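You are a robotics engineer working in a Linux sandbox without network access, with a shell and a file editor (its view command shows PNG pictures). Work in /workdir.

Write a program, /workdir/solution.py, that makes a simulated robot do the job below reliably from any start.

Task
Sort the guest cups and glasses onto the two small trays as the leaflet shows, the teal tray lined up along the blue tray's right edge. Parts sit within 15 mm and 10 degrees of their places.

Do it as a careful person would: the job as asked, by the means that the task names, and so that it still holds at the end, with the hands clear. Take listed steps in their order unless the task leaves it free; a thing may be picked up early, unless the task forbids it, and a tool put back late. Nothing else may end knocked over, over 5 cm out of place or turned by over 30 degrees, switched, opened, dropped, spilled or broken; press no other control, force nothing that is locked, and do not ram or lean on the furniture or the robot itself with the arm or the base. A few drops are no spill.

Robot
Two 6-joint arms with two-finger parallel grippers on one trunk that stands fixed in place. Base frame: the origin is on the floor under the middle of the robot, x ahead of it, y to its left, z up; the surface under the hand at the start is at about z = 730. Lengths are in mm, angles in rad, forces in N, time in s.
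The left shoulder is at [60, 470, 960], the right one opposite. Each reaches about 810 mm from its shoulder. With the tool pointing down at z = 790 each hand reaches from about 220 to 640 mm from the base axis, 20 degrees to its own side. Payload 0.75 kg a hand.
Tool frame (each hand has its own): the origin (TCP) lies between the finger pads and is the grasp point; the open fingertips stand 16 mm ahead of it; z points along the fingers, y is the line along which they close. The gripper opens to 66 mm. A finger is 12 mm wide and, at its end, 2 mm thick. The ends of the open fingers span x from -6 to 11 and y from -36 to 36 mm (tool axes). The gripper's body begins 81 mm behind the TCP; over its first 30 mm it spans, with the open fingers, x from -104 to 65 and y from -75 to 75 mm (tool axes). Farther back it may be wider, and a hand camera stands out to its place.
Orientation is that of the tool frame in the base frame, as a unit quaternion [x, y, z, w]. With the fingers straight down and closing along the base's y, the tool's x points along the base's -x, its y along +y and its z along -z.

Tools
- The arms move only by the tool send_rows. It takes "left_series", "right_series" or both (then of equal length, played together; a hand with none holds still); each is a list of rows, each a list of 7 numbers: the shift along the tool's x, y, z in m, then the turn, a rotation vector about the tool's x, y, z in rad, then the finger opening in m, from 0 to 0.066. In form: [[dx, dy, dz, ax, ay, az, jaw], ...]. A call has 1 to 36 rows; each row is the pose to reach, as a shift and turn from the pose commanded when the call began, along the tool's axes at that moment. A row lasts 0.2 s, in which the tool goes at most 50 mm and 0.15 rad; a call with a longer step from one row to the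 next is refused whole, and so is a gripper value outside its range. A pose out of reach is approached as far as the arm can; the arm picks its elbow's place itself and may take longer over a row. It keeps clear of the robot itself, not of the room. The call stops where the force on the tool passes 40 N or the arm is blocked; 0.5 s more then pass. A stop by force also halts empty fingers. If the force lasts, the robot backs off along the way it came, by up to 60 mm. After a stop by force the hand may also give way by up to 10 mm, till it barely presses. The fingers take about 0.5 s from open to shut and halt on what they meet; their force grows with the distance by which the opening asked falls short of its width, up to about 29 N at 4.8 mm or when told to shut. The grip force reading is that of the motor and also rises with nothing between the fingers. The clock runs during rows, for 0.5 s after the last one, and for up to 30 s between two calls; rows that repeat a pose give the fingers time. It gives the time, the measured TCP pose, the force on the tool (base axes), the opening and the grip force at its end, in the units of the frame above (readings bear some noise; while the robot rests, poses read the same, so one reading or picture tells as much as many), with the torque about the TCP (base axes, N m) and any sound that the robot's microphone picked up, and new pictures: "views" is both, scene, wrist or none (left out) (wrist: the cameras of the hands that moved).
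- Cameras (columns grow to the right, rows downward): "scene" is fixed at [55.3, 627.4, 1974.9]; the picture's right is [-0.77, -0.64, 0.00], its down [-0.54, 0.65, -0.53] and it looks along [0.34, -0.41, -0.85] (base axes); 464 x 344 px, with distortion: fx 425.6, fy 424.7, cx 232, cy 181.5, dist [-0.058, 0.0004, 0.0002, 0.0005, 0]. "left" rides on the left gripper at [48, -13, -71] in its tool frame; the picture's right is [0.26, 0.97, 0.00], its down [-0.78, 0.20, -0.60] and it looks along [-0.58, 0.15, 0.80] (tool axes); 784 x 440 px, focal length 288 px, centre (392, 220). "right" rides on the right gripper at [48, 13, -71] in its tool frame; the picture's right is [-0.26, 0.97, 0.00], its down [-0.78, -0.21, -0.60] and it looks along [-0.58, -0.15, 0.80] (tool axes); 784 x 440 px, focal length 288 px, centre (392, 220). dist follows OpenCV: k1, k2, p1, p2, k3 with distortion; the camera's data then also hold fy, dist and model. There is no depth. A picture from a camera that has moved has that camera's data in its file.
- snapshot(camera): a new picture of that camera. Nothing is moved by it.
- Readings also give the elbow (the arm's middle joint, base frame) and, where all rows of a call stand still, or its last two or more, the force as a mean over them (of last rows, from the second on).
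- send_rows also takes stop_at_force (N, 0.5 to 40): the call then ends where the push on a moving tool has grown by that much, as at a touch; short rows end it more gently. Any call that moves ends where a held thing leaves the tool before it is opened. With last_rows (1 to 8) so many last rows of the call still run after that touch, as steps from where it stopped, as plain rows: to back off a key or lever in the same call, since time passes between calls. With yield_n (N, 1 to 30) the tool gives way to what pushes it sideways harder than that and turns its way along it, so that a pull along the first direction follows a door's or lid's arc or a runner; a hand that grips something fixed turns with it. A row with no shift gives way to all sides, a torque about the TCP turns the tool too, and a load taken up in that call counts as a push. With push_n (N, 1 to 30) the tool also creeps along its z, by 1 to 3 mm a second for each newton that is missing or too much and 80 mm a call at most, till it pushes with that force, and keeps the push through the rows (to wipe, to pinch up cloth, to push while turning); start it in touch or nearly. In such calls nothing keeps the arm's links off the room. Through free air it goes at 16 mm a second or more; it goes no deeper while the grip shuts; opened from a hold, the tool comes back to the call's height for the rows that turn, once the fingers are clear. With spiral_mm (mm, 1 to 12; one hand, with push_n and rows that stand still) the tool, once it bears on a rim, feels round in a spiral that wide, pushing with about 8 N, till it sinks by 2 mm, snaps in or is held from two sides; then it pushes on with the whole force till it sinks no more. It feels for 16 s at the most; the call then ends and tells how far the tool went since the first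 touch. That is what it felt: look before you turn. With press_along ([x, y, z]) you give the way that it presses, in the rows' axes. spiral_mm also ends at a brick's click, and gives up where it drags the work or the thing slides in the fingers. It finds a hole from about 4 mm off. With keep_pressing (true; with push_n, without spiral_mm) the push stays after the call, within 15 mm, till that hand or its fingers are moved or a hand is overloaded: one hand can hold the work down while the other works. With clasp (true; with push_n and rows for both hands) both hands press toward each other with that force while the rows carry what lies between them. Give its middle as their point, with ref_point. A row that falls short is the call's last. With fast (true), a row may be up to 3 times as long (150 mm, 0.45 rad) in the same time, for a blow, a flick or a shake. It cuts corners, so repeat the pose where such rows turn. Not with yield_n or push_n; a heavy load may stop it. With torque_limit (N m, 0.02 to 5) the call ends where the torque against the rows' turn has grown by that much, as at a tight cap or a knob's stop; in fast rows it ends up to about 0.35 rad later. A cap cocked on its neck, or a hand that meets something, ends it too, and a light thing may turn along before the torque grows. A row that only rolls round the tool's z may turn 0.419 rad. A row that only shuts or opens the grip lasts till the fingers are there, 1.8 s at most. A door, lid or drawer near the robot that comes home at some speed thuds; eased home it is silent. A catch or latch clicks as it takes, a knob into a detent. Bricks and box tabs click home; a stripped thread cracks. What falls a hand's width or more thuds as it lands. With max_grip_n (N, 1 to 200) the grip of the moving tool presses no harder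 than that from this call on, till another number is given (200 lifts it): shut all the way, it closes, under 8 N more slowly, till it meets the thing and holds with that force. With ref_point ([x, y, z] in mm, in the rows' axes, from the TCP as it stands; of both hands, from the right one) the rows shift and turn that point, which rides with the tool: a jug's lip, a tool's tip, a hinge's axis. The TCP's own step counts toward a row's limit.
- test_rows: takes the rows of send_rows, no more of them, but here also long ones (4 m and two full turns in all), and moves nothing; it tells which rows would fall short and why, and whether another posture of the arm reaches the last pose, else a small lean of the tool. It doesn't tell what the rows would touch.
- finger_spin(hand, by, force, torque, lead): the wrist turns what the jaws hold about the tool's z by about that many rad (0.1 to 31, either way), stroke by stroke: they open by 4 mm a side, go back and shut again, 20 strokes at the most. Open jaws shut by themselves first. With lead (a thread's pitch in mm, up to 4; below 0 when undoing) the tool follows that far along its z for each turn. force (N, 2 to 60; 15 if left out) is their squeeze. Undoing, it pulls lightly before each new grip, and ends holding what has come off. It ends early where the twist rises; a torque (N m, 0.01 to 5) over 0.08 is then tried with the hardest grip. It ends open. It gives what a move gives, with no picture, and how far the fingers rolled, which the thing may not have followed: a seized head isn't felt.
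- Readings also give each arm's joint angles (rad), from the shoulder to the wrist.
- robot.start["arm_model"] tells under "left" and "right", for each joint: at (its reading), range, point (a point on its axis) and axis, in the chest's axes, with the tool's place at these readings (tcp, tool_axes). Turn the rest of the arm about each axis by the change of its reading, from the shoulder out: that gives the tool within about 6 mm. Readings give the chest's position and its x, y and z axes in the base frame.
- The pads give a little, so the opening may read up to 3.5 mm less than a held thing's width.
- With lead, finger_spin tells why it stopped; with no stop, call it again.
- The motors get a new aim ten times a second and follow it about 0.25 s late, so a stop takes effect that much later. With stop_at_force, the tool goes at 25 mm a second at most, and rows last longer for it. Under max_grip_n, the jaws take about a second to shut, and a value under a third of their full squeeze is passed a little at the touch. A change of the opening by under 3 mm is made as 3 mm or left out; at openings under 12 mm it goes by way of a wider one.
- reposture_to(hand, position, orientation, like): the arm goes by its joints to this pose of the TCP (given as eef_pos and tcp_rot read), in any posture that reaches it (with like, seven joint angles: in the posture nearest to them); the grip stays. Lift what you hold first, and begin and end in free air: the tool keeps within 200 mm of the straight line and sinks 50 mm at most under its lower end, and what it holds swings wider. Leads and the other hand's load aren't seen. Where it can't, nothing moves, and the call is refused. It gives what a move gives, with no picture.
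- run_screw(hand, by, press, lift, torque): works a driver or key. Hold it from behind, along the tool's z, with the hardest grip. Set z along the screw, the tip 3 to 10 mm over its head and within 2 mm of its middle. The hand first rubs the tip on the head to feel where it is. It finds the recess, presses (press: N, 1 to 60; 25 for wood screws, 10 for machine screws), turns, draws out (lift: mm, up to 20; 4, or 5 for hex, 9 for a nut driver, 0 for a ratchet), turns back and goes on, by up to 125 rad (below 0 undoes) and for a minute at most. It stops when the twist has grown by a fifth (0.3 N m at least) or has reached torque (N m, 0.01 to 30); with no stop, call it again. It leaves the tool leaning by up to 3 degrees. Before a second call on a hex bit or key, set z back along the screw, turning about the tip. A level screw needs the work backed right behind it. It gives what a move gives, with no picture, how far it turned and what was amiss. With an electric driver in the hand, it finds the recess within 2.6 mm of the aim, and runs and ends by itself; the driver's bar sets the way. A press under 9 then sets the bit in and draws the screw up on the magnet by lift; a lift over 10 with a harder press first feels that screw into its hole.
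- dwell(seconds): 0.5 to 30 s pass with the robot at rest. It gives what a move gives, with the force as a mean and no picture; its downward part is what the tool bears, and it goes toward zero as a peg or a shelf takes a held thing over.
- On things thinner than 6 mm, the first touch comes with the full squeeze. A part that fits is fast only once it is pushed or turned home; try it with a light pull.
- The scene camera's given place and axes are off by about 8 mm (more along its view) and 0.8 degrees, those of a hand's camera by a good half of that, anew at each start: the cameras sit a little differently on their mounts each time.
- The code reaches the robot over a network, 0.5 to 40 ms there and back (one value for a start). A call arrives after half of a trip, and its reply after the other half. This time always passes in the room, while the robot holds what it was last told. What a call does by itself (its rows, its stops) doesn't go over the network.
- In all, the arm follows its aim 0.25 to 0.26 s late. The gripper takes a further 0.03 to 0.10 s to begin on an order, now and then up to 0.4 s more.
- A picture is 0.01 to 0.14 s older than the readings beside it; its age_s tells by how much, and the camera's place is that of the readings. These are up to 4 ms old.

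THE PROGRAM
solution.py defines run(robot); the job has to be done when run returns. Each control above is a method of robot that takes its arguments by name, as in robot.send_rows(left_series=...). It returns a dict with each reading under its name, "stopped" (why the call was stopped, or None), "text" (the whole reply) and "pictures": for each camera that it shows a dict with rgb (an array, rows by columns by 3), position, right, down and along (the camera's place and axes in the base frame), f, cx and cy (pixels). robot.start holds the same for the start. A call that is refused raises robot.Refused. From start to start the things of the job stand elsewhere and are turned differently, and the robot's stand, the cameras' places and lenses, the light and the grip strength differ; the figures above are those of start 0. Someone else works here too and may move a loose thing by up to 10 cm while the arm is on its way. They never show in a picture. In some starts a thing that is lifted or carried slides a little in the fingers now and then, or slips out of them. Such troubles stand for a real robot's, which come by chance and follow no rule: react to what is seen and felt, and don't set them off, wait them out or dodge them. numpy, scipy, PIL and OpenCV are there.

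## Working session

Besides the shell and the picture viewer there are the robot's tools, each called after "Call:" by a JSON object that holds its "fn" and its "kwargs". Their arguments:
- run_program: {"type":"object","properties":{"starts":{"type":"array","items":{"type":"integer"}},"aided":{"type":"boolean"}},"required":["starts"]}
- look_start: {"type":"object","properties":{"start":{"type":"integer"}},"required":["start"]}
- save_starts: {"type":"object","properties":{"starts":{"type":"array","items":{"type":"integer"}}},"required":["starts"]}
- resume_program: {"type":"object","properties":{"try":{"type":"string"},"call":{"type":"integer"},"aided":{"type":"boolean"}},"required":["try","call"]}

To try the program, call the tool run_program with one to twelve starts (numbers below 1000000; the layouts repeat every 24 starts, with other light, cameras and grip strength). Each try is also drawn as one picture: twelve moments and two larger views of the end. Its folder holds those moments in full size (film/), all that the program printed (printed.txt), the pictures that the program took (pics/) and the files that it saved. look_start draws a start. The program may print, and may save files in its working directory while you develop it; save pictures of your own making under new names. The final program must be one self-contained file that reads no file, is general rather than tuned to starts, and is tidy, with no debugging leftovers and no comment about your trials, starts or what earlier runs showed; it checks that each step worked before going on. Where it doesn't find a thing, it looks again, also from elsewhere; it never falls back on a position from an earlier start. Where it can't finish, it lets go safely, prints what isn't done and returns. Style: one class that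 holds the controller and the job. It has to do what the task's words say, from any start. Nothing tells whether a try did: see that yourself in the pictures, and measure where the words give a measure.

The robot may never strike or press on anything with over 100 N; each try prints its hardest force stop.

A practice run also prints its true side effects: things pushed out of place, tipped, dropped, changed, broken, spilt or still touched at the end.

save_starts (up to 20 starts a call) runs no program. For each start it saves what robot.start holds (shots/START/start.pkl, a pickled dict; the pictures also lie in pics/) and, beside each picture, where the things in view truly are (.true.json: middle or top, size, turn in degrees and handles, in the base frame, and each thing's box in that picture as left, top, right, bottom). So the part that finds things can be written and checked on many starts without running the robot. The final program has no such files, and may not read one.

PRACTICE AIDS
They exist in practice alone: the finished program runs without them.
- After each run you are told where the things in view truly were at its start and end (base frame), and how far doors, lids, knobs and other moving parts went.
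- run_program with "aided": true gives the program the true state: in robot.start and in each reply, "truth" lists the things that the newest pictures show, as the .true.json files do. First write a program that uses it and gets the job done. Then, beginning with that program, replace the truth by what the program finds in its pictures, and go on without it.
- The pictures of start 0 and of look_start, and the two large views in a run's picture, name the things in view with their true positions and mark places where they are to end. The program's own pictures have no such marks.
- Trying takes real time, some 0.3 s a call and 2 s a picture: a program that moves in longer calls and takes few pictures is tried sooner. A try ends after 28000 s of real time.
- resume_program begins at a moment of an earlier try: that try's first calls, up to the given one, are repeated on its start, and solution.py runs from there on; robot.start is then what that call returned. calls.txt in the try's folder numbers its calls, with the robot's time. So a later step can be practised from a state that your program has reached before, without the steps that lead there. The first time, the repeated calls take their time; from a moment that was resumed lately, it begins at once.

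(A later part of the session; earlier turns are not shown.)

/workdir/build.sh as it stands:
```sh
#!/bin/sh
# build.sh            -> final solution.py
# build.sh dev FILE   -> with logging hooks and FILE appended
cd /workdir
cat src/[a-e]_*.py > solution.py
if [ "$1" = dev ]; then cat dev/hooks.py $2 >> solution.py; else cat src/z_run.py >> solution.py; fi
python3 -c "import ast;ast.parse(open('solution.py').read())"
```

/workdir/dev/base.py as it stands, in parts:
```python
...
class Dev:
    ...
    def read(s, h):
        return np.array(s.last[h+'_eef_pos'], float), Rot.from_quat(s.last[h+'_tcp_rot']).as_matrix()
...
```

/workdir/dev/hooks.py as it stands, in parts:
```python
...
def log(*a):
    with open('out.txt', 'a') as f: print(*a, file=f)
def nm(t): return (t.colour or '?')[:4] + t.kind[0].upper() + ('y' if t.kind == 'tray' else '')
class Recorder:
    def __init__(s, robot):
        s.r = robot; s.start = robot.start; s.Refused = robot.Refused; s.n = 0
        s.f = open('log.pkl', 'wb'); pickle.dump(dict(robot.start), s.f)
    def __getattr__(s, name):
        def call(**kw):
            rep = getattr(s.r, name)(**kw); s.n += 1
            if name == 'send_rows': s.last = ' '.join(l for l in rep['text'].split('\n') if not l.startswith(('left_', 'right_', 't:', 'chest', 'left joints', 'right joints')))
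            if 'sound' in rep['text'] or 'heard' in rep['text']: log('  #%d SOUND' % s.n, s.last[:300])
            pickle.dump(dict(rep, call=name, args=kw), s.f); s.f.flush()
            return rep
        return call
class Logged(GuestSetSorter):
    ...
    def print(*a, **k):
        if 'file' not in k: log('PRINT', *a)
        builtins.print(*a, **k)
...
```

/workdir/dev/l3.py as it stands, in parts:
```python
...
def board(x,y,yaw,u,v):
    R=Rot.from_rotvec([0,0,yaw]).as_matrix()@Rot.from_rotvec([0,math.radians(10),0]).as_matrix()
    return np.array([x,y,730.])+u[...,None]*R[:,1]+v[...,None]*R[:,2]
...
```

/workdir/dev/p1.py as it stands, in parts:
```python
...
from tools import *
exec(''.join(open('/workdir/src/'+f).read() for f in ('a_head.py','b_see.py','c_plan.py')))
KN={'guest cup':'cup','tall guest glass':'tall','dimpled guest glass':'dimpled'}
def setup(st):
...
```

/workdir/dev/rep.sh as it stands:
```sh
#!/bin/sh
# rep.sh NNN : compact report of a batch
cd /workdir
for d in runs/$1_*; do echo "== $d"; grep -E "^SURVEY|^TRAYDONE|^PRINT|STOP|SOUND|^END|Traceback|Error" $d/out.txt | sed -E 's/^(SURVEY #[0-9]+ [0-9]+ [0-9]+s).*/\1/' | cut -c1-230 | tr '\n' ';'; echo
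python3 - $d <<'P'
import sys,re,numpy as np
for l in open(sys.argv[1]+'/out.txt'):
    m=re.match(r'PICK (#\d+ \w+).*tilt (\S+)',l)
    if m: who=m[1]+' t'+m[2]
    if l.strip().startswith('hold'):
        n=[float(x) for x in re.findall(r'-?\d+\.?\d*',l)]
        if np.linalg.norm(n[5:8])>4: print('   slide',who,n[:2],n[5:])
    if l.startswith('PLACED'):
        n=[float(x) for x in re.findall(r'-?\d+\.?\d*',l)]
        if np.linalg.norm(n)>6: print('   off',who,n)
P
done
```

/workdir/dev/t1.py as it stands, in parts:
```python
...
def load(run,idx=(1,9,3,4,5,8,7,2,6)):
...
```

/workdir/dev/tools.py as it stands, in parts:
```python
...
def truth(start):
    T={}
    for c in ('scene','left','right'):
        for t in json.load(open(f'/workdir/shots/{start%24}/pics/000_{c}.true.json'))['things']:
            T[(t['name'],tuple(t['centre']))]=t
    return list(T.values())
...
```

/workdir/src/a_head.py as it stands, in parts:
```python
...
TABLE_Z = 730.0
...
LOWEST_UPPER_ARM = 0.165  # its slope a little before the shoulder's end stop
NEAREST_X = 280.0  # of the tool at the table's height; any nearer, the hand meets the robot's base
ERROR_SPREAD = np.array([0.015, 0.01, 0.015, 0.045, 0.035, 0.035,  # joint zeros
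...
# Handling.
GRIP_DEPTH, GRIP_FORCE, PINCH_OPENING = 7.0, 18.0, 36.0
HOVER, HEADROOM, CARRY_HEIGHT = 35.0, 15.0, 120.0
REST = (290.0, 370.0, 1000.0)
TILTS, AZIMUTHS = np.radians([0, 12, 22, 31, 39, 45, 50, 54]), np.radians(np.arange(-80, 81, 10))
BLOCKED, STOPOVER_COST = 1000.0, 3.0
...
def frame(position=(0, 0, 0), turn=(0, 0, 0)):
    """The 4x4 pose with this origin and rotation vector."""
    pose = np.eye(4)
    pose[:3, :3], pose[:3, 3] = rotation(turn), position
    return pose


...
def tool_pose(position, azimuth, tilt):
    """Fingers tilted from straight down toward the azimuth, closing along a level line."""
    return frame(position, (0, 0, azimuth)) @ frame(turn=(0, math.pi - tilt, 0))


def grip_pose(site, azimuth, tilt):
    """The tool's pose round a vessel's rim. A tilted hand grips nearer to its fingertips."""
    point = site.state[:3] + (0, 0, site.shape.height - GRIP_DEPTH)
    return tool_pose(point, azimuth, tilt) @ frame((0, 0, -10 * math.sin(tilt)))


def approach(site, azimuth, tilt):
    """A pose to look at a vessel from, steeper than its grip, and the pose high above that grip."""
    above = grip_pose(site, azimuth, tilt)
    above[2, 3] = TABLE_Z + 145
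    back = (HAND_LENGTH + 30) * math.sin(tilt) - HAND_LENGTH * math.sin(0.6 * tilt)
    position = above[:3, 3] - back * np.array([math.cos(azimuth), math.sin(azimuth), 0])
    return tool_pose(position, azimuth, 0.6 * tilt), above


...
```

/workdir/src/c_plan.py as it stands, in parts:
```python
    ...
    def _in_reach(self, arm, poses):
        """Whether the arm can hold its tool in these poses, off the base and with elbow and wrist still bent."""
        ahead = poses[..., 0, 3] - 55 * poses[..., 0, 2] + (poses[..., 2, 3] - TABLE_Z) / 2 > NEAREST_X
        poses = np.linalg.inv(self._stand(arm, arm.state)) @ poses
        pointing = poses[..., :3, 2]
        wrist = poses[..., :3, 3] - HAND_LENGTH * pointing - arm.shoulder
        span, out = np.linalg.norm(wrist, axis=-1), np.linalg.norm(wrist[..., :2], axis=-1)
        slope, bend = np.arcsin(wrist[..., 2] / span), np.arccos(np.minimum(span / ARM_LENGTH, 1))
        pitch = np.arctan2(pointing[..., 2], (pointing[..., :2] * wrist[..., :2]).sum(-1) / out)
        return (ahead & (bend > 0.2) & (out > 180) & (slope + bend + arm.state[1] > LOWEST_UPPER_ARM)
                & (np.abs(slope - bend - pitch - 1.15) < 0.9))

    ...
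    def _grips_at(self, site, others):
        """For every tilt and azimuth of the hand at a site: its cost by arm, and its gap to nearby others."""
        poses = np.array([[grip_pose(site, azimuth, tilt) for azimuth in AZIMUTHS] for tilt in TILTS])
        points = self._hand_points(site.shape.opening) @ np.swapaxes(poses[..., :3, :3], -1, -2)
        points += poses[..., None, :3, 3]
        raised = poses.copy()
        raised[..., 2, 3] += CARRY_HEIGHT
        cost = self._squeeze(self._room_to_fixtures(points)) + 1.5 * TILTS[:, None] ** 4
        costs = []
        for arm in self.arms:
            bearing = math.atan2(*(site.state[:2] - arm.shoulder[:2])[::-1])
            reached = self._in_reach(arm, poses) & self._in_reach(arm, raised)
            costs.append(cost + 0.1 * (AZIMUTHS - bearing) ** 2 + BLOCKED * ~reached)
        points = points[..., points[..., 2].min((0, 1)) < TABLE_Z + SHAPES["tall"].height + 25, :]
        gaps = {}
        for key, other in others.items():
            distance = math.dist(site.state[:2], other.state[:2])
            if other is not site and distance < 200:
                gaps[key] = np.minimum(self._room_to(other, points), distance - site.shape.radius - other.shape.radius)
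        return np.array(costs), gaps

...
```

View /workdir/v/a.png

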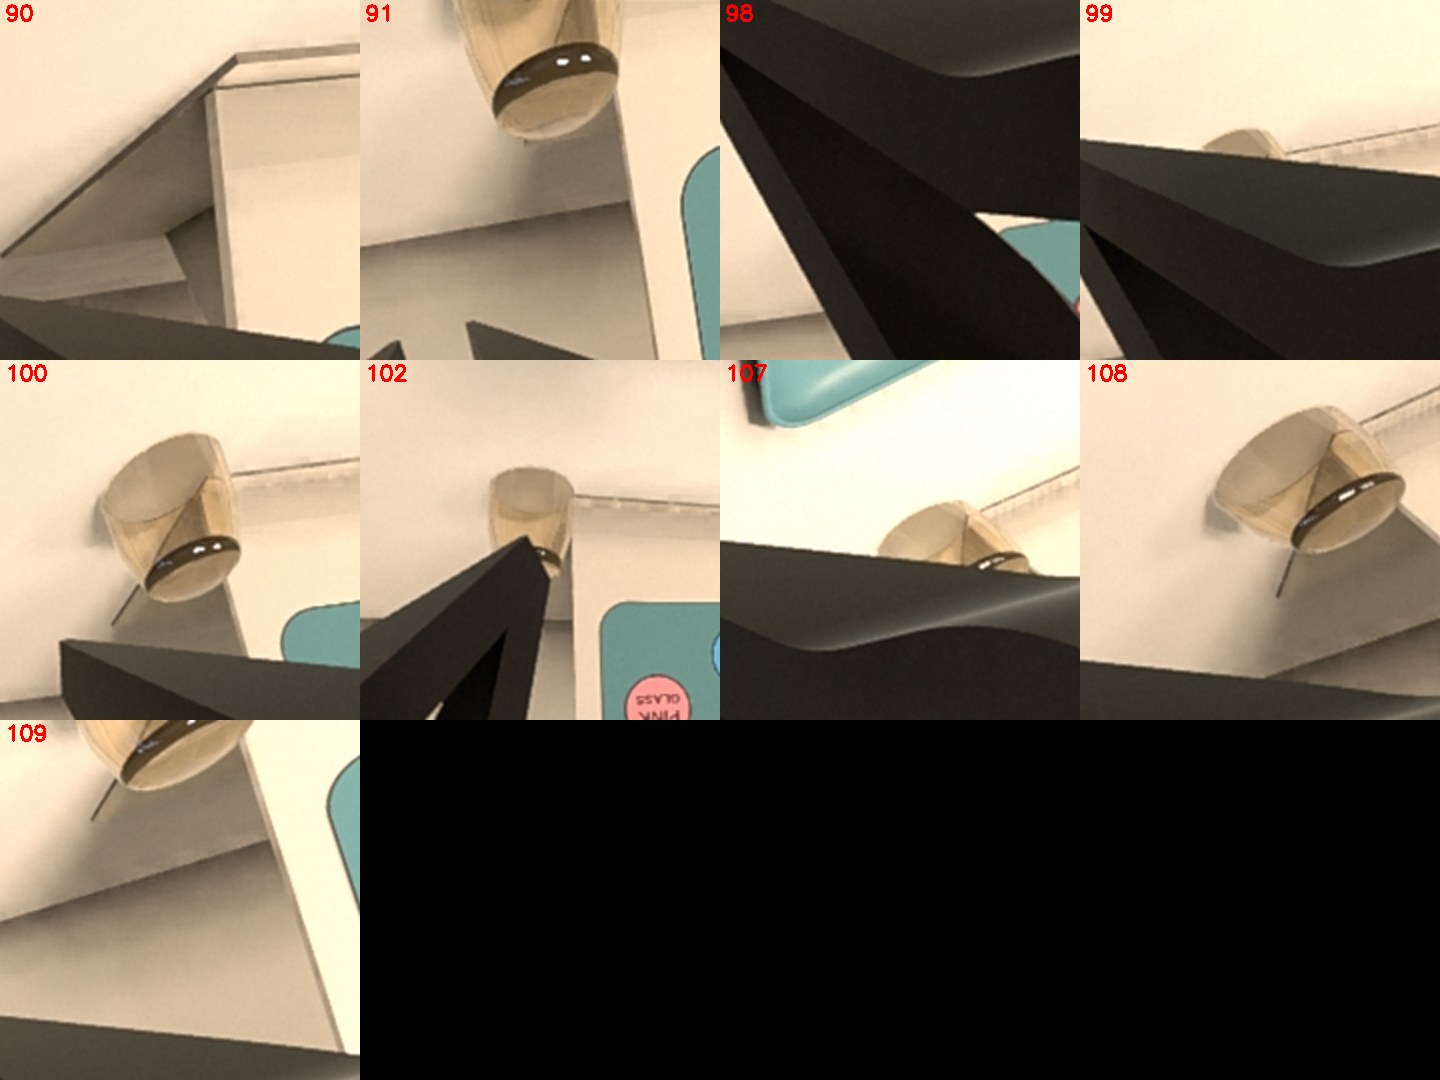

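```bash
cd /workdir
cat > dev/sub.py <<'EOF'
A,B,C,D,E=['/workdir/src/'+x for x in ('a_head.py','b_see.py','c_plan.py','d_move.py','e_job.py')]
def sub(f,a,b):
    s=open(f).read(); assert s.count(a)==1,(f,s.count(a),a); open(f,'w').write(s.replace(a,b))
def block(f,a,b,new):
    s=open(f).read(); i=s.index(a); j=s.index(b,i+1) if b else len(s); open(f,'w').write(s[:i]+new+s[j:])
EOF
python3 - <<'EOF'
import sys; sys.path.insert(0,'dev')
from sub import *
sub(A,"NEAREST_X = 280.0  # of the tool at the table's height;","NEAREST_X = 262.0  # of an upright tool at the table's height;")
sub(C,"        ahead = poses[..., 0, 3] - 55 * poses[..., 0, 2] + (poses[..., 2, 3] - TABLE_Z) / 2 > NEAREST_X\n",
"        rear = poses[..., 0, 3] - 100 * poses[..., 0, 2] - 45 * np.abs(poses[..., 0, 1])\n        ahead = rear + 0.8 * (poses[..., 2, 3] - TABLE_Z) > NEAREST_X\n")
sub(A,"np.radians([0, 12, 22, 31, 39, 45, 50, 54])","np.radians([-15, 0, 12, 22, 31, 39, 45, 50, 54])")
block(A,"def grip_pose","def approach",'''def grip_pose(site, azimuth, tilt):
    """The tool's pose round a vessel's rim. A tilted hand grips lower down, and nearer to its fingertips."""
    lean = abs(math.sin(tilt))
    point = site.state[:3] + (0, 0, site.shape.height - GRIP_DEPTH - 7 * lean)
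    return tool_pose(point, azimuth, tilt) @ frame((0, 0, -6 * lean))


''')
sub(C,"1.5 * TILTS[:, None] ** 4","1.5 * TILTS[:, None] ** 4 + 0.5 * (TILTS[:, None] < 0)")
s=open('dev/hooks.py').read()
s=s.replace("""        s.f = open('log.pkl', 'wb'); pickle.dump(dict(robot.start), s.f)
""","""        s.old = []
        if RESUME:
            with open('/workdir/runs/%s/log.pkl' % RESUME[0], 'rb') as f: s.old = [pickle.load(f) for _ in range(RESUME[1]+1)]
            s.start = s.old.pop(0)
        s.f = open('log.pkl', 'wb'); pickle.dump(dict(s.start), s.f)
""").replace("rep = getattr(s.r, name)(**kw); s.n += 1","rep = s.old.pop(0) if s.old else getattr(s.r, name)(**kw); s.n += 1").replace("class Recorder:","RESUME = None\nclass Recorder:")
open('dev/hooks.py','w').write(s)
EOF
cat dev/p1.py
```

```text
import sys,time; sys.path.insert(0,'/workdir/dev')
from tools import *
exec(''.join(open('/workdir/src/'+f).read() for f in ('a_head.py','b_see.py','c_plan.py')))
KN={'guest cup':'cup','tall guest glass':'tall','dimpled guest glass':'dimpled'}
def setup(st):
    L=pickle.load(open(f'/workdir/runs/006_start{st}/log.pkl','rb')); s=GuestSetSorter(Record(start=L[0]))
    from t1 import load
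    import os
    f=f'/workdir/runs/006_start{st}/world.pkl'
    if not os.path.exists(f):
        q,views=load(f'006_start{st}'); q._find_vessels(views); q._adjust(views,q.vessels+list(q.trays.values()),(5,3,3),views+q.arms); q._name_colours(views)
        b=q._find_board(views); q._adjust(views,[b],(20,10,5,3)); pickle.dump((q.vessels,q.trays,b),open(f,'wb'))
    s.vessels,s.trays,s.board=pickle.load(open(f,'rb'))
    for v in s.vessels: v.shape=SHAPES[v.kind]
    s.half_width=max(abs(v.state[1]) for v in s.vessels)+90
    g=pose_of(s.trays['blue'])@frame((0,-TRAY_PITCH,0)); s.trays['teal'].state[:2]=g[:2,3]; s.trays['teal'].state[5]=s.trays['blue'].state[5]
    return s
def gap(s,site,v,az,t):
    P=apply(grip_pose(Record(state=site.state,shape=v.shape),az,t),s._hand_points(v.shape.opening))
    return min([s._room_to(o,P) for o in s.vessels if o is not v]+[s._room_to_fixtures(P)])
if __name__=='__main__':
  for st in map(int,sys.argv[1:]):
    s=setup(st); t0=time.time(); order=s._order(); dt=time.time()-t0; o=[]
    for v,p,stop in order:
        for site in ([stop] if stop else [])+[p]:
            m=s._best_transfer(v,[s._site(site.tray,site.spot,v.kind)])
            if m is None: o.append(f'{v.colour}{v.kind[0]}:BLOCKED')
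            else: o.append('%s%s%s:%s%d(%d,%d)'%(v.colour[:4],v.kind[0].upper(),'~' if site is stop else '',m.arm.name[0],round(np.degrees(m.tilt)),min(99,gap(s,v,v,m.take,m.tilt)),min(99,gap(s,site,v,m.put,m.tilt))))
            v.state[:3]=site.state
    print(st,'%.1fs'%dt,' '.join(o))
```

```bash
cd /workdir && export OMP_NUM_THREADS=1; python3 dev/p1.py 25 26 28 32 34 36 42 47; ./build.sh dev
```

```text
Traceback (most recent call last):
  File "/workdir/dev/p1.py", line 26, in <module>
    m=s._best_transfer(v,[s._site(site.tray,site.spot,v.kind)])
  File "<string>", line 805, in _best_transfer
AttributeError: 'GuestSetSorter' object has no attribute '_between'
```

```bash
cd /workdir && export OMP_NUM_THREADS=1; sed -i "s/'c_plan.py')))/'c_plan.py','d_move.py')))/" dev/p1.py; python3 dev/p1.py 25 26 28 32 34 36 42 47
```

```text
25 1.2s cleaT:l45(32,99) greeC:l31(51,17) greyC:l22(38,18) pinkD:r12(13,57) blueC:l31(15,28) blueD:l45(20,51) blacC~:r31(23,99) blacC:l12(99,15) yellC:l22(27,30) pinkC:r50(37,16) pinkD~:l0(61,99) pinkD:r39(99,18) greeD:l39(70,20) cleaT:r50(22,17) cleaT:r31(20,19) blueD:r39(15,11) oranged:BLOCKED greeD:r22(35,11)
26 1.2s greeC:l22(44,67) greyC:l12(21,17) blueC:l50(15,46) pinkD:l45(20,26) yellC:l39(24,50) pinkC:r39(50,19) cleaT:l39(36,18) blacC~:r0(13,77) blacC:l0(85,14) blueD:r45(14,15) greeD:r12(15,28) oranD:r31(11,14) pinkD:r0(20,23) blueD:l39(9,17) greeD:l31(59,19) cleaT:r45(55,17) cleaT:r31(28,18)
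28 1.2s pinkD:l31(73,99) greeC:l12(46,53) cleaT:l22(24,17) blueC:l31(15,35) pinkC~:r0(36,99) pinkC:l0(99,19) yellC:l31(33,23) greyC:l12(24,16) blacC~:r22(18,99) blacC:l0(99,14) blueD:r45(34,24) greeD:r12(19,41) oranD:r45(37,21) pinkD:r0(81,18) blueD:l22(25,18) greeD:l12(24,14) cleaT:r50(25,22) cleaT:r39(99,20)
32 1.2s greeC:l22(48,89) greyC:l12(27,14) yellC:l22(14,33) blacC~:r0(18,99) blacC:l0(99,25) oranD:r31(17,99) blueC:l45(32,13) pinkC:r39(14,18) pinkD:r0(36,35) blueD:l31(16,23) pinkD:l39(28,14) greeD:l22(24,15) cleaT:l31(40,16) cleaT:r39(31,24) greeD:r0(20,13) cleaT:r22(24,15) blueD:r22(15,11)
34 1.1s pinkD:r0(35,81) greeC:l22(26,60) pinkD:l31(27,44) cleaT:l31(38,17) blueD:l31(18,52) yellC:l12(51,30) blueC:l39(42,14) greyC:l12(28,15) pinkC:r45(58,15) greeD:l22(22,16) blacC~:r0(20,47) blacC:l0(59,13) cleaT:r39(36,23) cleaT:r31(18,18) oranD:r22(52,11) blueD:r50(29,6) greeD:r0(15,12)
36 1.1s greeC:l22(41,72) pinkD:l31(99,45) cleaT:l31(15,16) cleaT:r31(17,23) blueC:l31(16,16) pinkC:r39(49,18) blueD:r31(15,14) greeD:r0(16,29) blacC~:r12(23,92) blacC:l12(69,14) oranD:r39(72,18) pinkD:r0(87,16) greeD:l22(17,15) cleaT:r22(70,15) blueD:l31(17,13) greyC:l12(45,11) yellC:l31(60,12)
42 1.2s greeC:l22(34,67) greyC:l12(44,15) pinkD:l39(99,42) cleaT:l39(25,17) yellC:l22(38,82) blueD:l31(37,59) blueC:l54(46,14) greeD:l22(15,15) cleaT~:r0(41,99) cleaT:l22(99,16) pinkC~:r0(23,99) pinkC:l12(99,12) cleaT:r45(16,18) blacC~:r12(48,99) blacC:l0(99,12) blueD:r50(28,13) greeD:r31(21,34) oranD:r31(90,10) pinkD:r12(99,14)
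47 1.1s pinkD:l39(28,99) blueD:r45(15,26) greeD:r0(18,27) oranD:r39(32,16) cleaT:l31(16,36) greeC:l22(51,18) greyC:l12(24,17) blueC:l22(34,27) blacC~:r12(13,99) blacC:l0(99,14) yellC:l31(19,50) pinkC:r39(51,16) blueD:l31(14,19) greeD:l22(32,17) cleaT:r39(34,21) cleaT:r31(21,20) pinkD:r12(97,15)
```

```bash
cd /workdir && export OMP_NUM_THREADS=1; cat > dev/p2.py <<'EOF'
from p1 import *
s=setup(25)
v=[v for v in s.vessels if v.colour=='orange'][0]; print(v.state[:3], [ (o.colour,o.kind,o.state[:2].round()) for o in s.vessels if math.dist(o.state[:2],v.state[:2])<150], s.board.state)
c,g=s._grips_at(v,{})
np.set_printoptions(linewidth=200,suppress=True,precision=1)
print(np.minimum(c[1],99).round().astype(int))
EOF
cd dev; python3 p2.py
```

```text
[ 769.24008399 -239.62863827  730.00000126] [('black', 'cup', array([ 707., -361.])), ('orange', 'dimpled', array([ 769., -240.]))] [837.14628727 132.60486684 730.00000571  -0.00000001  -0.00000003  -0.13490113]
[[99 99 99 99 99 99 99 99 99 99 99 99 99 99 99 99 99]
 [99 99 99 99 99 99 99 99 99 99 99 99 99 99 99 99 99]
 [99 99 99 99 99 99 99 99 99 99 99 99 99 99 99 99 99]
 [99 99 99 99 99 99 99 99 99 99 99 99 99 99 99 99 99]
 [99 99 99 99 99 99 99 99 99 99 99 99 99 99 99 99 99]
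 [99 99 99 99 99 99 99 99 99 99 99 99 99 99 99 99 99]
 [99 99 99 99 99 99 99 99 99 99 99 99 99 99 99 99 99]
 [99 99 99 99 99 99 99 99 99 99 99 99 99 99 99 99 99]
 [99 99 99 99 99 99 99 99 99 99 99 99 99 99 99 99 99]]
```

```bash
cd /workdir && python3 -c "
import sys; sys.path.insert(0,'dev')
from tools import *
o=[]
for st in range(24):
    for t in truth(st):
        if 'tray' in t['name']: continue
        x,y,z=t['centre']; d=math.hypot(x-60,abs(y)-470)
        if d>715: o.append((round(d),t['name'][0],st,int(x),int(y)))
print(sorted(o)[::-1])
"; grep -A1 "^SURVEY" runs/011_start44/out.txt | grep -o "blueD([0-9,-]*)" | tr '\n' ' '; grep -A1 "^SURVEY" runs/011_start71/out.txt | grep -o "pinkD([0-9,-]*)" | tr '\n' ' '
```

```text
[(744, 'g', 18, 803, 429), (744, 'g', 6, 787, 314), (744, 'd', 15, 800, -389), (741, 'd', 21, 785, -318), (739, 'd', 1, 762, -240), (738, 'g', 3, 787, 341), (738, 'd', 13, 770, -267), (736, 'g', 21, 789, 367), (735, 'd', 15, 762, -252), (735, 'd', 10, 788, -369), (735, 'd', 7, 780, -321), (734, 'g', 5, 761, 253), (732, 'g', 8, 775, 312), (732, 'g', 2, 782, 349), (732, 'd', 14, 776, -320), (730, 'd', 0, 777, -332), (728, 'd', 22, 782, -380), (726, 'd', 4, 769, -314), (725, 'd', 19, 778, -366), (724, 'g', 7, 778, 380), (724, 'd', 23, 783, -440), (722, 'd', 5, 770, -341), (721, 'g', 11, 771, 349), (720, 'd', 13, 776, -391), (719, 'g', 10, 775, 398), (717, 'd', 6, 764, -333), (716, 'd', 4, 709, -167)]
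blueD(606,333) blueD(755,-410) blueD(604,-102) blueD(665,373) blueD(605,-102) blueD(440,-109) pinkD(366,310) pinkD(440,-347) pinkD(305,363) pinkD(441,-346) pinkD(459,-179) pinkD(546,-30) 
```

```bash
cd /workdir && python3 - <<'EOF'
import sys; sys.path.insert(0,'dev')
from sub import *
block(A,"def grip_pose","def approach",'''def grip_pose(site, azimuth, tilt):
    """The tool's pose round a vessel's rim."""
    depth, setback = (np.interp(tilt, TILTS, column) for column in GRIPS.T[1:3])
    point = site.state[:3] + (0, 0, site.shape.height - depth)
    return tool_pose(point, azimuth, tilt) @ frame((0, 0, -setback))


''')
sub(A,"GRIP_DEPTH, GRIP_FORCE, PINCH_OPENING = 7.0, 18.0, 36.0\n",'''GRIPS = np.array([  # tilt in degrees, depth under the rim, how far toward the fingertips, cost
    (-15, 8, 1, 0.5), (0, 7, 0, 0.0), (12, 8, 1, 0.02), (22, 9, 2, 0.1), (31, 10, 3, 0.25), (39, 11, 4, 0.5),
    (45, 12, 4, 0.8), (50, 11, 6, 1.2), (54, 7, 9, 2.5), (58, 7, 17, 8.0),
])
GRIP_FORCE, PINCH_OPENING = 18.0, 36.0
''')
sub(A,"np.radians([-15, 0, 12, 22, 31, 39, 45, 50, 54])","np.radians(GRIPS[:, 0])")
sub(C,"1.5 * TILTS[:, None] ** 4 + 0.5 * (TILTS[:, None] < 0)","GRIPS[:, 3:]")
EOF
export OMP_NUM_THREADS=1; python3 dev/p1.py 25 42 34; ./build.sh dev
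```

```text
25 1.1s cleaT:l45(32,99) greeC:l31(51,17) blueC:l31(15,29) yellC:l22(29,32) greyC:l22(38,18) pinkD:r39(48,53) pinkC:r50(37,17) blacC~:r31(23,99) blacC:l0(99,13) cleaT:r50(17,18) blueD:r39(15,11) greeD:r22(12,35) oranD:r54(16,19) pinkD~:l0(61,99) pinkD:r0(95,23) blueD:l45(11,22) greeD:l39(70,11) cleaT:r31(92,19)
42 1.1s greeC:l22(35,68) greyC:l12(43,15) pinkD:l39(99,42) cleaT:l39(25,17) yellC:l22(38,82) blueC:l54(46,16) blueD:l31(37,59) greeD:l22(15,15) cleaT~:r0(41,99) cleaT:l22(99,16) cleaT:r45(16,27) blacC~:r12(48,99) blacC:l0(99,12) pinkC~:r0(23,99) pinkC:l12(99,12) blueD:r50(28,13) greeD:r31(22,34) oranD:r31(90,11) pinkD:r12(99,14)
34 1.1s pinkD:r0(35,81) blueD:l31(22,52) greeC:l22(26,91) greyC:l12(30,15) pinkD:l31(58,44) cleaT:l31(38,17) yellC:l12(51,93) blueC:l39(42,14) greeD:l22(22,16) blacC~:r0(20,47) blacC:l0(59,13) pinkC:r45(58,14) cleaT:r39(37,23) cleaT:r31(18,18) oranD:r22(51,11) blueD:r50(29,7) greeD:r0(15,12)
```

Call:
{"fn": "run_program", "kwargs": {"starts": [39,52,45,49,37,51,53,55,57,58]}}

```text
start 39: the program ran to its end; ended at 653 s after 245 calls; force stops 0; side effects: none; picture: runs/012_start39/film.png
truly, at the start (base frame, mm): small tray middle [512.0, 121.0, 739.0], turned -91.0 degrees; small tray middle [515.0, -159.0, 739.0], turned -99.0 degrees; guest cup middle [478.0, 324.0, 766.0], turned -39.0 degrees; guest cup middle [427.0, 420.0, 766.0], turned 93.0 degrees; guest cup middle [597.0, -353.0, 766.0], turned 41.0 degrees; guest cup middle [547.0, 502.0, 766.0], turned -108.0 degrees; guest cup middle [692.0, 290.0, 766.0], turned 74.0 degrees; guest cup middle [415.0, -415.0, 766.0], turned 132.0 degrees; tall guest glass middle [602.0, 422.0, 780.0], turned 89.0 degrees; tall guest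 glass middle [507.0, -352.0, 780.0], turned 131.0 degrees; tall guest glass middle [603.0, -436.0, 780.0], turned -171.0 degrees; dimpled guest glass middle [311.0, -350.0, 758.0], turned 174.0 degrees; dimpled guest glass middle [510.0, 412.0, 758.0], turned 37.0 degrees; dimpled guest glass middle [800.0, -389.0, 758.0], turned 79.0 degrees; dimpled guest glass middle [762.0, -252.0, 758.0], turned -164.0 degrees; dimpled guest glass middle [595.0, 320.0, 758.0], turned 50.0 degrees
truly, at the end (base frame, mm): small tray middle [512.0, 121.0, 739.0], turned -91.0 degrees; small tray middle [509.0, -122.0, 739.0], turned -92.0 degrees; guest cup middle [592.0, 193.0, 770.0], turned -69.0 degrees; guest cup middle [592.0, 119.0, 770.0], turned 94.0 degrees; guest cup middle [513.0, 194.0, 770.0], turned 102.0 degrees; guest cup middle [511.0, 123.0, 770.0], turned -157.0 degrees; guest cup middle [435.0, 196.0, 770.0], turned 25.0 degrees; guest cup middle [434.0, 124.0, 770.0], turned -114.0 degrees; tall guest glass middle [592.0, 46.0, 784.0], turned 29.0 degrees; tall guest glass middle [432.0, 48.0, 784.0], turned 171.0 degrees; tall guest glass middle [511.0, 48.0, 784.0], turned -147.0 degrees; dimpled guest glass middle [466.0, -194.0, 762.0], turned 173.0 degrees; dimpled guest glass middle [472.0, -48.0, 762.0], turned -43.0 degrees; dimpled guest glass middle [590.0, -124.0, 762.0], turned 60.0 degrees; dimpled guest glass middle [508.0, -121.0, 762.0], turned 166.0 degrees; dimpled guest glass middle [427.0, -119.0, 762.0], turned -30.0 degrees

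start 52: the program ran to its end; ended at 678 s after 257 calls; force stops 0; side effects: none; picture: runs/012_start52/film.png
truly, at the start (base frame, mm): small tray middle [511.0, 190.0, 739.0], turned -94.0 degrees; small tray middle [471.0, -117.0, 739.0], turned -94.0 degrees; guest cup middle [511.0, 375.0, 766.0], turned -50.0 degrees; guest cup middle [353.0, 450.0, 766.0], turned 100.0 degrees; guest cup middle [663.0, -294.0, 766.0], turned 69.0 degrees; guest cup middle [737.0, 481.0, 766.0], turned -114.0 degrees; guest cup middle [705.0, 267.0, 766.0], turned 79.0 degrees; guest cup middle [396.0, -309.0, 766.0], turned 117.0 degrees; tall guest glass middle [597.0, 471.0, 780.0], turned 98.0 degrees; tall guest glass middle [508.0, -302.0, 780.0], turned 131.0 degrees; tall guest glass middle [600.0, -390.0, 780.0], turned -164.0 degrees; dimpled guest glass middle [304.0, -310.0, 758.0], turned -169.0 degrees; dimpled guest glass middle [518.0, 471.0, 758.0], turned 33.0 degrees; dimpled guest glass middle [770.0, -313.0, 758.0], turned 72.0 degrees; dimpled guest glass middle [709.0, -167.0, 758.0], turned 141.0 degrees; dimpled guest glass middle [595.0, 370.0, 758.0], turned 50.0 degrees
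truly, at the end (base frame, mm): small tray middle [511.0, 190.0, 739.0], turned -94.0 degrees; small tray middle [495.0, -53.0, 739.0], turned -95.0 degrees; guest cup middle [599.0, 257.0, 770.0], turned -91.0 degrees; guest cup middle [592.0, 184.0, 770.0], turned 71.0 degrees; guest cup middle [519.0, 263.0, 770.0], turned 138.0 degrees; guest cup middle [510.0, 188.0, 770.0], turned -144.0 degrees; guest cup middle [441.0, 269.0, 770.0], turned 30.0 degrees; guest cup middle [434.0, 194.0, 770.0], turned 166.0 degrees; tall guest glass middle [590.0, 110.0, 784.0], turned 49.0 degrees; tall guest glass middle [506.0, 117.0, 784.0], turned 111.0 degrees; tall guest glass middle [428.0, 122.0, 784.0], turned -84.0 degrees; dimpled guest glass middle [447.0, -124.0, 762.0], turned -158.0 degrees; dimpled guest glass middle [461.0, 24.0, 762.0], turned -6.0 degrees; dimpled guest glass middle [580.0, -62.0, 762.0], turned 131.0 degrees; dimpled guest glass middle [496.0, -52.0, 762.0], turned 121.0 degrees; dimpled guest glass middle [413.0, -47.0, 762.0], turned 50.0 degrees

start 45: the program ran to its end; ended at 637 s after 242 calls; force stops 0; side effects: none; picture: runs/012_start45/film.png
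truly, at the start (base frame, mm): small tray middle [505.0, 145.0, 739.0], turned -89.0 degrees; small tray middle [478.0, -145.0, 739.0], turned -95.0 degrees; guest cup middle [496.0, 323.0, 766.0], turned -47.0 degrees; guest cup middle [330.0, 370.0, 766.0], turned 109.0 degrees; guest cup middle [596.0, -346.0, 766.0], turned 13.0 degrees; guest cup middle [789.0, 367.0, 766.0], turned -88.0 degrees; guest cup middle [678.0, 358.0, 766.0], turned 57.0 degrees; guest cup middle [394.0, -360.0, 766.0], turned 111.0 degrees; tall guest glass middle [610.0, 440.0, 780.0], turned 95.0 degrees; tall guest glass middle [507.0, -352.0, 780.0], turned 131.0 degrees; tall guest glass middle [592.0, -448.0, 780.0], turned -170.0 degrees; dimpled guest glass middle [293.0, -349.0, 758.0], turned 141.0 degrees; dimpled guest glass middle [535.0, 417.0, 758.0], turned 13.0 degrees; dimpled guest glass middle [784.0, -319.0, 758.0], turned 106.0 degrees; dimpled guest glass middle [682.0, -266.0, 758.0], turned 163.0 degrees; dimpled guest glass middle [595.0, 320.0, 758.0], turned 50.0 degrees
truly, at the end (base frame, mm): small tray middle [505.0, 145.0, 739.0], turned -89.0 degrees; small tray middle [511.0, -96.0, 739.0], turned -89.0 degrees; guest cup middle [584.0, 220.0, 770.0], turned -66.0 degrees; guest cup middle [588.0, 146.0, 770.0], turned 59.0 degrees; guest cup middle [503.0, 219.0, 770.0], turned 93.0 degrees; guest cup middle [505.0, 143.0, 770.0], turned -38.0 degrees; guest cup middle [424.0, 215.0, 770.0], turned 27.0 degrees; guest cup middle [426.0, 142.0, 770.0], turned -144.0 degrees; tall guest glass middle [587.0, 72.0, 784.0], turned 55.0 degrees; tall guest glass middle [507.0, 72.0, 784.0], turned -149.0 degrees; tall guest glass middle [426.0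, 72.0, 784.0], turned -109.0 degrees; dimpled guest glass middle [470.0, -171.0, 762.0], turned 168.0 degrees; dimpled guest glass middle [470.0, -22.0, 762.0], turned -41.0 degrees; dimpled guest glass middle [593.0, -95.0, 762.0], turned 166.0 degrees; dimpled guest glass middle [509.0, -94.0, 762.0], turned 159.0 degrees; dimpled guest glass middle [428.0, -98.0, 762.0], turned 12.0 degrees

start 49: the program ran to its end; ended at 704 s after 259 calls; force stops 0; side effects: none; picture: runs/012_start49/film.png
truly, at the start (base frame, mm): small tray middle [557.0, 134.0, 739.0], turned -85.0 degrees; small tray middle [482.0, -161.0, 739.0], turned -99.0 degrees; guest cup middle [494.0, 326.0, 766.0], turned -67.0 degrees; guest cup middle [380.0, 451.0, 766.0], turned 114.0 degrees; guest cup middle [700.0, -361.0, 766.0], turned 50.0 degrees; guest cup middle [711.0, 421.0, 766.0], turned -110.0 degrees; guest cup middle [679.0, 321.0, 766.0], turned 38.0 degrees; guest cup middle [405.0, -444.0, 766.0], turned 147.0 degrees; tall guest glass middle [605.0, 458.0, 780.0], turned 107.0 degrees; tall guest glass middle [505.0, -348.0, 780.0], turned 128.0 degrees; tall guest glass middle [593.0, -453.0, 780.0], turned -156.0 degrees; dimpled guest glass middle [373.0, -352.0, 758.0], turned 179.0 degrees; dimpled guest glass middle [519.0, 446.0, 758.0], turned 13.0 degrees; dimpled guest glass middle [711.0, -459.0, 758.0], turned 85.0 degrees; dimpled guest glass middle [762.0, -240.0, 758.0], turned -173.0 degrees; dimpled guest glass middle [595.0, 320.0, 758.0], turned 50.0 degrees
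truly, at the end (base frame, mm): small tray middle [557.0, 134.0, 739.0], turned -85.0 degrees; small tray middle [579.0, -106.0, 739.0], turned -86.0 degrees; guest cup middle [633.0, 213.0, 770.0], turned -77.0 degrees; guest cup middle [639.0, 139.0, 770.0], turned 34.0 degrees; guest cup middle [552.0, 207.0, 770.0], turned 110.0 degrees; guest cup middle [558.0, 135.0, 770.0], turned -140.0 degrees; guest cup middle [472.0, 199.0, 770.0], turned 17.0 degrees; guest cup middle [480.0, 129.0, 770.0], turned -102.0 degrees; tall guest glass middle [645.0, 66.0, 784.0], turned 37.0 degrees; tall guest glass middle [485.0, 54.0, 784.0], turned 118.0 degrees; tall guest glass middle [562.0, 59.0, 784.0], turned -26.0 degrees; dimpled guest glass middle [615.0, -28.0, 762.0], turned -101.0 degrees; dimpled guest glass middle [532.0, -37.0, 762.0], turned -67.0 degrees; dimpled guest glass middle [662.0, -98.0, 762.0], turned 152.0 degrees; dimpled guest glass middle [580.0, -106.0, 762.0], turned 166.0 degrees; dimpled guest glass middle [497.0, -113.0, 762.0], turned -31.0 degrees

start 37: the program ran to its end; ended at 635 s after 243 calls; force stops 0; side effects: none; picture: runs/012_start37/film.png
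truly, at the start (base frame, mm): small tray middle [495.0, 130.0, 739.0], turned -98.0 degrees; small tray middle [532.0, -152.0, 739.0], turned -94.0 degrees; guest cup middle [502.0, 315.0, 766.0], turned -84.0 degrees; guest cup middle [426.0, 448.0, 766.0], turned 82.0 degrees; guest cup middle [681.0, -359.0, 766.0], turned 31.0 degrees; guest cup middle [722.0, 428.0, 766.0], turned -84.0 degrees; guest cup middle [678.0, 321.0, 766.0], turned 51.0 degrees; guest cup middle [383.0, -427.0, 766.0], turned 165.0 degrees; tall guest glass middle [606.0, 423.0, 780.0], turned 89.0 degrees; tall guest glass middle [505.0, -338.0, 780.0], turned 126.0 degrees; tall guest glass middle [597.0, -448.0, 780.0], turned -152.0 degrees; dimpled guest glass middle [414.0, -347.0, 758.0], turned 178.0 degrees; dimpled guest glass middle [520.0, 418.0, 758.0], turned 55.0 degrees; dimpled guest glass middle [776.0, -391.0, 758.0], turned 109.0 degrees; dimpled guest glass middle [770.0, -267.0, 758.0], turned 155.0 degrees; dimpled guest glass middle [595.0, 320.0, 758.0], turned 50.0 degrees
truly, at the end (base frame, mm): small tray middle [495.0, 130.0, 739.0], turned -98.0 degrees; small tray middle [462.0, -111.0, 739.0], turned -99.0 degrees; guest cup middle [586.0, 190.0, 770.0], turned -114.0 degrees; guest cup middle [576.0, 117.0, 770.0], turned 32.0 degrees; guest cup middle [506.0, 202.0, 770.0], turned 77.0 degrees; guest cup middle [496.0, 128.0, 770.0], turned -124.0 degrees; guest cup middle [427.0, 213.0, 770.0], turned 32.0 degrees; guest cup middle [417.0, 141.0, 770.0], turned -95.0 degrees; tall guest glass middle [566.0, 44.0, 784.0], turned 49.0 degrees; tall guest glass middle [406.0, 68.0, 784.0], turned 166.0 degrees; tall guest glass middle [486.0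, 57.0, 784.0], turned -104.0 degrees; dimpled guest glass middle [408.0, -179.0, 762.0], turned -172.0 degrees; dimpled guest glass middle [431.0, -33.0, 762.0], turned 15.0 degrees; dimpled guest glass middle [545.0, -122.0, 762.0], turned 178.0 degrees; dimpled guest glass middle [461.0, -109.0, 762.0], turned 125.0 degrees; dimpled guest glass middle [380.0, -101.0, 762.0], turned 10.0 degrees

start 51: the program ran to its end; ended at 778 s after 291 calls; force stops 0; side effects: none; picture: runs/012_start51/film.png
truly, at the start (base frame, mm): small tray middle [543.0, 116.0, 739.0], turned -89.0 degrees; small tray middle [540.0, -158.0, 739.0], turned -99.0 degrees; guest cup middle [465.0, 321.0, 766.0], turned -59.0 degrees; guest cup middle [379.0, 410.0, 766.0], turned 96.0 degrees; guest cup middle [618.0, -355.0, 766.0], turned 46.0 degrees; guest cup middle [787.0, 341.0, 766.0], turned -98.0 degrees; guest cup middle [688.0, 332.0, 766.0], turned 63.0 degrees; guest cup middle [360.0, -442.0, 766.0], turned 126.0 degrees; tall guest glass middle [604.0, 404.0, 780.0], turned 103.0 degrees; tall guest glass middle [508.0, -352.0, 780.0], turned 131.0 degrees; tall guest glass middle [598.0, -446.0, 780.0], turned -165.0 degrees; dimpled guest glass middle [429.0, -352.0, 758.0], turned 173.0 degrees; dimpled guest glass middle [513.0, 433.0, 758.0], turned 35.0 degrees; dimpled guest glass middle [744.0, -436.0, 758.0], turned 115.0 degrees; dimpled guest glass middle [748.0, -298.0, 758.0], turned 166.0 degrees; dimpled guest glass middle [595.0, 320.0, 758.0], turned 50.0 degrees
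truly, at the end (base frame, mm): small tray middle [543.0, 116.0, 739.0], turned -89.0 degrees; small tray middle [550.0, -126.0, 739.0], turned -90.0 degrees; guest cup middle [622.0, 192.0, 770.0], turned -79.0 degrees; guest cup middle [623.0, 116.0, 770.0], turned 27.0 degrees; guest cup middle [543.0, 188.0, 770.0], turned -174.0 degrees; guest cup middle [544.0, 112.0, 770.0], turned -48.0 degrees; guest cup middle [462.0, 187.0, 770.0], turned 33.0 degrees; guest cup middle [464.0, 114.0, 770.0], turned -114.0 degrees; tall guest glass middle [624.0, 45.0, 784.0], turned 23.0 degrees; tall guest glass middle [544.0, 43.0, 784.0], turned -139.0 degrees; tall guest glass middle [466.0, 42.0, 784.0], turned -115.0 degrees; dimpled guest glass middle [510.0, -200.0, 762.0], turned -173.0 degrees; dimpled guest glass middle [508.0, -53.0, 762.0], turned -65.0 degrees; dimpled guest glass middle [634.0, -124.0, 762.0], turned 165.0 degrees; dimpled guest glass middle [550.0, -125.0, 762.0], turned 166.0 degrees; dimpled guest glass middle [468.0, -126.0, 762.0], turned -41.0 degrees
Looking again: the teal tray is not where it was

start 53: the program ran to its end; ended at 696 s after 266 calls; force stops 0; side effects: none; picture: runs/012_start53/film.png
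truly, at the start (base frame, mm): small tray middle [563.0, 139.0, 739.0], turned -88.0 degrees; small tray middle [545.0, -166.0, 739.0], turned -87.0 degrees; guest cup middle [508.0, 317.0, 766.0], turned -48.0 degrees; guest cup middle [389.0, 456.0, 766.0], turned 130.0 degrees; guest cup middle [620.0, -359.0, 766.0], turned 49.0 degrees; guest cup middle [766.0, 410.0, 766.0], turned -92.0 degrees; guest cup middle [761.0, 253.0, 766.0], turned 31.0 degrees; guest cup middle [325.0, -433.0, 766.0], turned 106.0 degrees; tall guest glass middle [595.0, 446.0, 780.0], turned 104.0 degrees; tall guest glass middle [508.0, -354.0, 780.0], turned 132.0 degrees; tall guest glass middle [592.0, -458.0, 780.0], turned -152.0 degrees; dimpled guest glass middle [293.0, -298.0, 758.0], turned -164.0 degrees; dimpled guest glass middle [510.0, 412.0, 758.0], turned 37.0 degrees; dimpled guest glass middle [727.0, -432.0, 758.0], turned 66.0 degrees; dimpled guest glass middle [770.0, -341.0, 758.0], turned -155.0 degrees; dimpled guest glass middle [595.0, 320.0, 758.0], turned 50.0 degrees
truly, at the end (base frame, mm): small tray middle [563.0, 139.0, 739.0], turned -88.0 degrees; small tray middle [575.0, -103.0, 739.0], turned -88.0 degrees; guest cup middle [642.0, 215.0, 770.0], turned -68.0 degrees; guest cup middle [645.0, 143.0, 770.0], turned 49.0 degrees; guest cup middle [561.0, 210.0, 770.0], turned 118.0 degrees; guest cup middle [564.0, 136.0, 770.0], turned -55.0 degrees; guest cup middle [482.0, 208.0, 770.0], turned 71.0 degrees; guest cup middle [486.0, 135.0, 770.0], turned -154.0 degrees; tall guest glass middle [647.0, 70.0, 784.0], turned 35.0 degrees; tall guest glass middle [486.0, 64.0, 784.0], turned -147.0 degrees; tall guest glass middle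 [566.0, 64.0, 784.0], turned -23.0 degrees; dimpled guest glass middle [535.0, -179.0, 762.0], turned 149.0 degrees; dimpled guest glass middle [533.0, -31.0, 762.0], turned -46.0 degrees; dimpled guest glass middle [659.0, -101.0, 762.0], turned 107.0 degrees; dimpled guest glass middle [577.0, -103.0, 762.0], turned -94.0 degrees; dimpled guest glass middle [491.0, -108.0, 762.0], turned 80.0 degrees

start 55: the program ran to its end; ended at 654 s after 250 calls; force stops 0; side effects: none; picture: runs/012_start55/film.png
truly, at the start (base frame, mm): small tray middle [556.0, 135.0, 739.0], turned -95.0 degrees; small tray middle [581.0, -163.0, 739.0], turned -91.0 degrees; guest cup middle [497.0, 322.0, 766.0], turned -48.0 degrees; guest cup middle [426.0, 444.0, 766.0], turned 85.0 degrees; guest cup middle [606.0, -349.0, 766.0], turned 29.0 degrees; guest cup middle [778.0, 380.0, 766.0], turned -48.0 degrees; guest cup middle [682.0, 363.0, 766.0], turned 33.0 degrees; guest cup middle [410.0, -443.0, 766.0], turned 141.0 degrees; tall guest glass middle [597.0, 425.0, 780.0], turned 85.0 degrees; tall guest glass middle [505.0, -352.0, 780.0], turned 139.0 degrees; tall guest glass middle [596.0, -444.0, 780.0], turned -164.0 degrees; dimpled guest glass middle [355.0, -352.0, 758.0], turned 180.0 degrees; dimpled guest glass middle [510.0, 412.0, 758.0], turned 37.0 degrees; dimpled guest glass middle [780.0, -321.0, 758.0], turned 88.0 degrees; dimpled guest glass middle [709.0, -372.0, 758.0], turned -178.0 degrees; dimpled guest glass middle [595.0, 320.0, 758.0], turned 50.0 degrees
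truly, at the end (base frame, mm): small tray middle [556.0, 135.0, 739.0], turned -95.0 degrees; small tray middle [538.0, -108.0, 739.0], turned -96.0 degrees; guest cup middle [643.0, 198.0, 770.0], turned -68.0 degrees; guest cup middle [637.0, 124.0, 770.0], turned -5.0 degrees; guest cup middle [563.0, 206.0, 770.0], turned 59.0 degrees; guest cup middle [558.0, 134.0, 770.0], turned -19.0 degrees; guest cup middle [484.0, 215.0, 770.0], turned 13.0 degrees; guest cup middle [479.0, 140.0, 770.0], turned -100.0 degrees; tall guest glass middle [630.0, 53.0, 784.0], turned 15.0 degrees; tall guest glass middle [551.0, 59.0, 784.0], turned 119.0 degrees; tall guest glass middle [472.0, 67.0, 784.0], turned -84.0 degrees; dimpled guest glass middle [490.0, -176.0, 762.0], turned -170.0 degrees; dimpled guest glass middle [508.0, -31.0, 762.0], turned -63.0 degrees; dimpled guest glass middle [622.0, -119.0, 762.0], turned 157.0 degrees; dimpled guest glass middle [538.0, -107.0, 762.0], turned -138.0 degrees; dimpled guest glass middle [456.0, -98.0, 762.0], turned 71.0 degrees

start 57: the program ran to its end; ended at 693 s after 262 calls; force stops 0; side effects: none; picture: runs/012_start57/film.png
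truly, at the start (base frame, mm): small tray middle [557.0, 113.0, 739.0], turned -90.0 degrees; small tray middle [524.0, -172.0, 739.0], turned -91.0 degrees; guest cup middle [508.0, 305.0, 766.0], turned -48.0 degrees; guest cup middle [343.0, 419.0, 766.0], turned 131.0 degrees; guest cup middle [600.0, -352.0, 766.0], turned 43.0 degrees; guest cup middle [712.0, 420.0, 766.0], turned -73.0 degrees; guest cup middle [701.0, 330.0, 766.0], turned 64.0 degrees; guest cup middle [362.0, -437.0, 766.0], turned 167.0 degrees; tall guest glass middle [602.0, 450.0, 780.0], turned 79.0 degrees; tall guest glass middle [506.0, -341.0, 780.0], turned 118.0 degrees; tall guest glass middle [604.0, -429.0, 780.0], turned -179.0 degrees; dimpled guest glass middle [415.0, -349.0, 758.0], turned 179.0 degrees; dimpled guest glass middle [510.0, 412.0, 758.0], turned 37.0 degrees; dimpled guest glass middle [714.0, -445.0, 758.0], turned 110.0 degrees; dimpled guest glass middle [751.0, -361.0, 758.0], turned 157.0 degrees; dimpled guest glass middle [595.0, 320.0, 758.0], turned 50.0 degrees
truly, at the end (base frame, mm): small tray middle [557.0, 113.0, 739.0], turned -90.0 degrees; small tray middle [557.0, -129.0, 739.0], turned -91.0 degrees; guest cup middle [639.0, 188.0, 770.0], turned -68.0 degrees; guest cup middle [637.0, 110.0, 770.0], turned 51.0 degrees; guest cup middle [557.0, 187.0, 770.0], turned 164.0 degrees; guest cup middle [555.0, 113.0, 770.0], turned -103.0 degrees; guest cup middle [477.0, 184.0, 770.0], turned 64.0 degrees; guest cup middle [478.0, 115.0, 770.0], turned -84.0 degrees; tall guest glass middle [636.0, 34.0, 784.0], turned 0.0 degrees; tall guest glass middle [478.0, 40.0, 784.0], turned 127.0 degrees; tall guest glass middle [554.0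, 38.0, 784.0], turned -49.0 degrees; dimpled guest glass middle [514.0, -202.0, 762.0], turned -170.0 degrees; dimpled guest glass middle [516.0, -54.0, 762.0], turned -43.0 degrees; dimpled guest glass middle [639.0, -127.0, 762.0], turned 158.0 degrees; dimpled guest glass middle [556.0, -128.0, 762.0], turned 157.0 degrees; dimpled guest glass middle [474.0, -127.0, 762.0], turned 70.0 degrees

start 58: the program ran to its end; ended at 680 s after 256 calls; force stops 0; side effects: none; picture: runs/012_start58/film.png
truly, at the start (base frame, mm): small tray middle [503.0, 138.0, 739.0], turned -95.0 degrees; small tray middle [523.0, -152.0, 739.0], turned -92.0 degrees; guest cup middle [477.0, 323.0, 766.0], turned -34.0 degrees; guest cup middle [386.0, 430.0, 766.0], turned 73.0 degrees; guest cup middle [610.0, -337.0, 766.0], turned 21.0 degrees; guest cup middle [775.0, 398.0, 766.0], turned -70.0 degrees; guest cup middle [670.0, 351.0, 766.0], turned 44.0 degrees; guest cup middle [389.0, -379.0, 766.0], turned 159.0 degrees; tall guest glass middle [590.0, 406.0, 780.0], turned 93.0 degrees; tall guest glass middle [506.0, -342.0, 780.0], turned 133.0 degrees; tall guest glass middle [595.0, -444.0, 780.0], turned -171.0 degrees; dimpled guest glass middle [310.0, -286.0, 758.0], turned 152.0 degrees; dimpled guest glass middle [510.0, 424.0, 758.0], turned 31.0 degrees; dimpled guest glass middle [788.0, -369.0, 758.0], turned 92.0 degrees; dimpled guest glass middle [709.0, -380.0, 758.0], turned -178.0 degrees; dimpled guest glass middle [699.0, 209.0, 758.0], turned 59.0 degrees
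truly, at the end (base frame, mm): small tray middle [503.0, 138.0, 739.0], turned -95.0 degrees; small tray middle [483.0, -105.0, 739.0], turned -96.0 degrees; guest cup middle [591.0, 203.0, 770.0], turned -73.0 degrees; guest cup middle [585.0, 130.0, 770.0], turned 14.0 degrees; guest cup middle [510.0, 211.0, 770.0], turned 82.0 degrees; guest cup middle [504.0, 136.0, 770.0], turned -40.0 degrees; guest cup middle [432.0, 218.0, 770.0], turned 23.0 degrees; guest cup middle [425.0, 144.0, 770.0], turned -102.0 degrees; tall guest glass middle [576.0, 57.0, 784.0], turned 54.0 degrees; tall guest glass middle [494.0, 64.0, 784.0], turned 124.0 degrees; tall guest glass middle [419.0, 72.0, 784.0], turned -111.0 degrees; dimpled guest glass middle [434.0, -174.0, 762.0], turned 151.0 degrees; dimpled guest glass middle [451.0, -26.0, 762.0], turned -18.0 degrees; dimpled guest glass middle [566.0, -115.0, 762.0], turned 161.0 degrees; dimpled guest glass middle [483.0, -104.0, 762.0], turned -149.0 degrees; dimpled guest glass middle [400.0, -95.0, 762.0], turned 19.0 degrees
Looking again: the grey cup is not where it was
```

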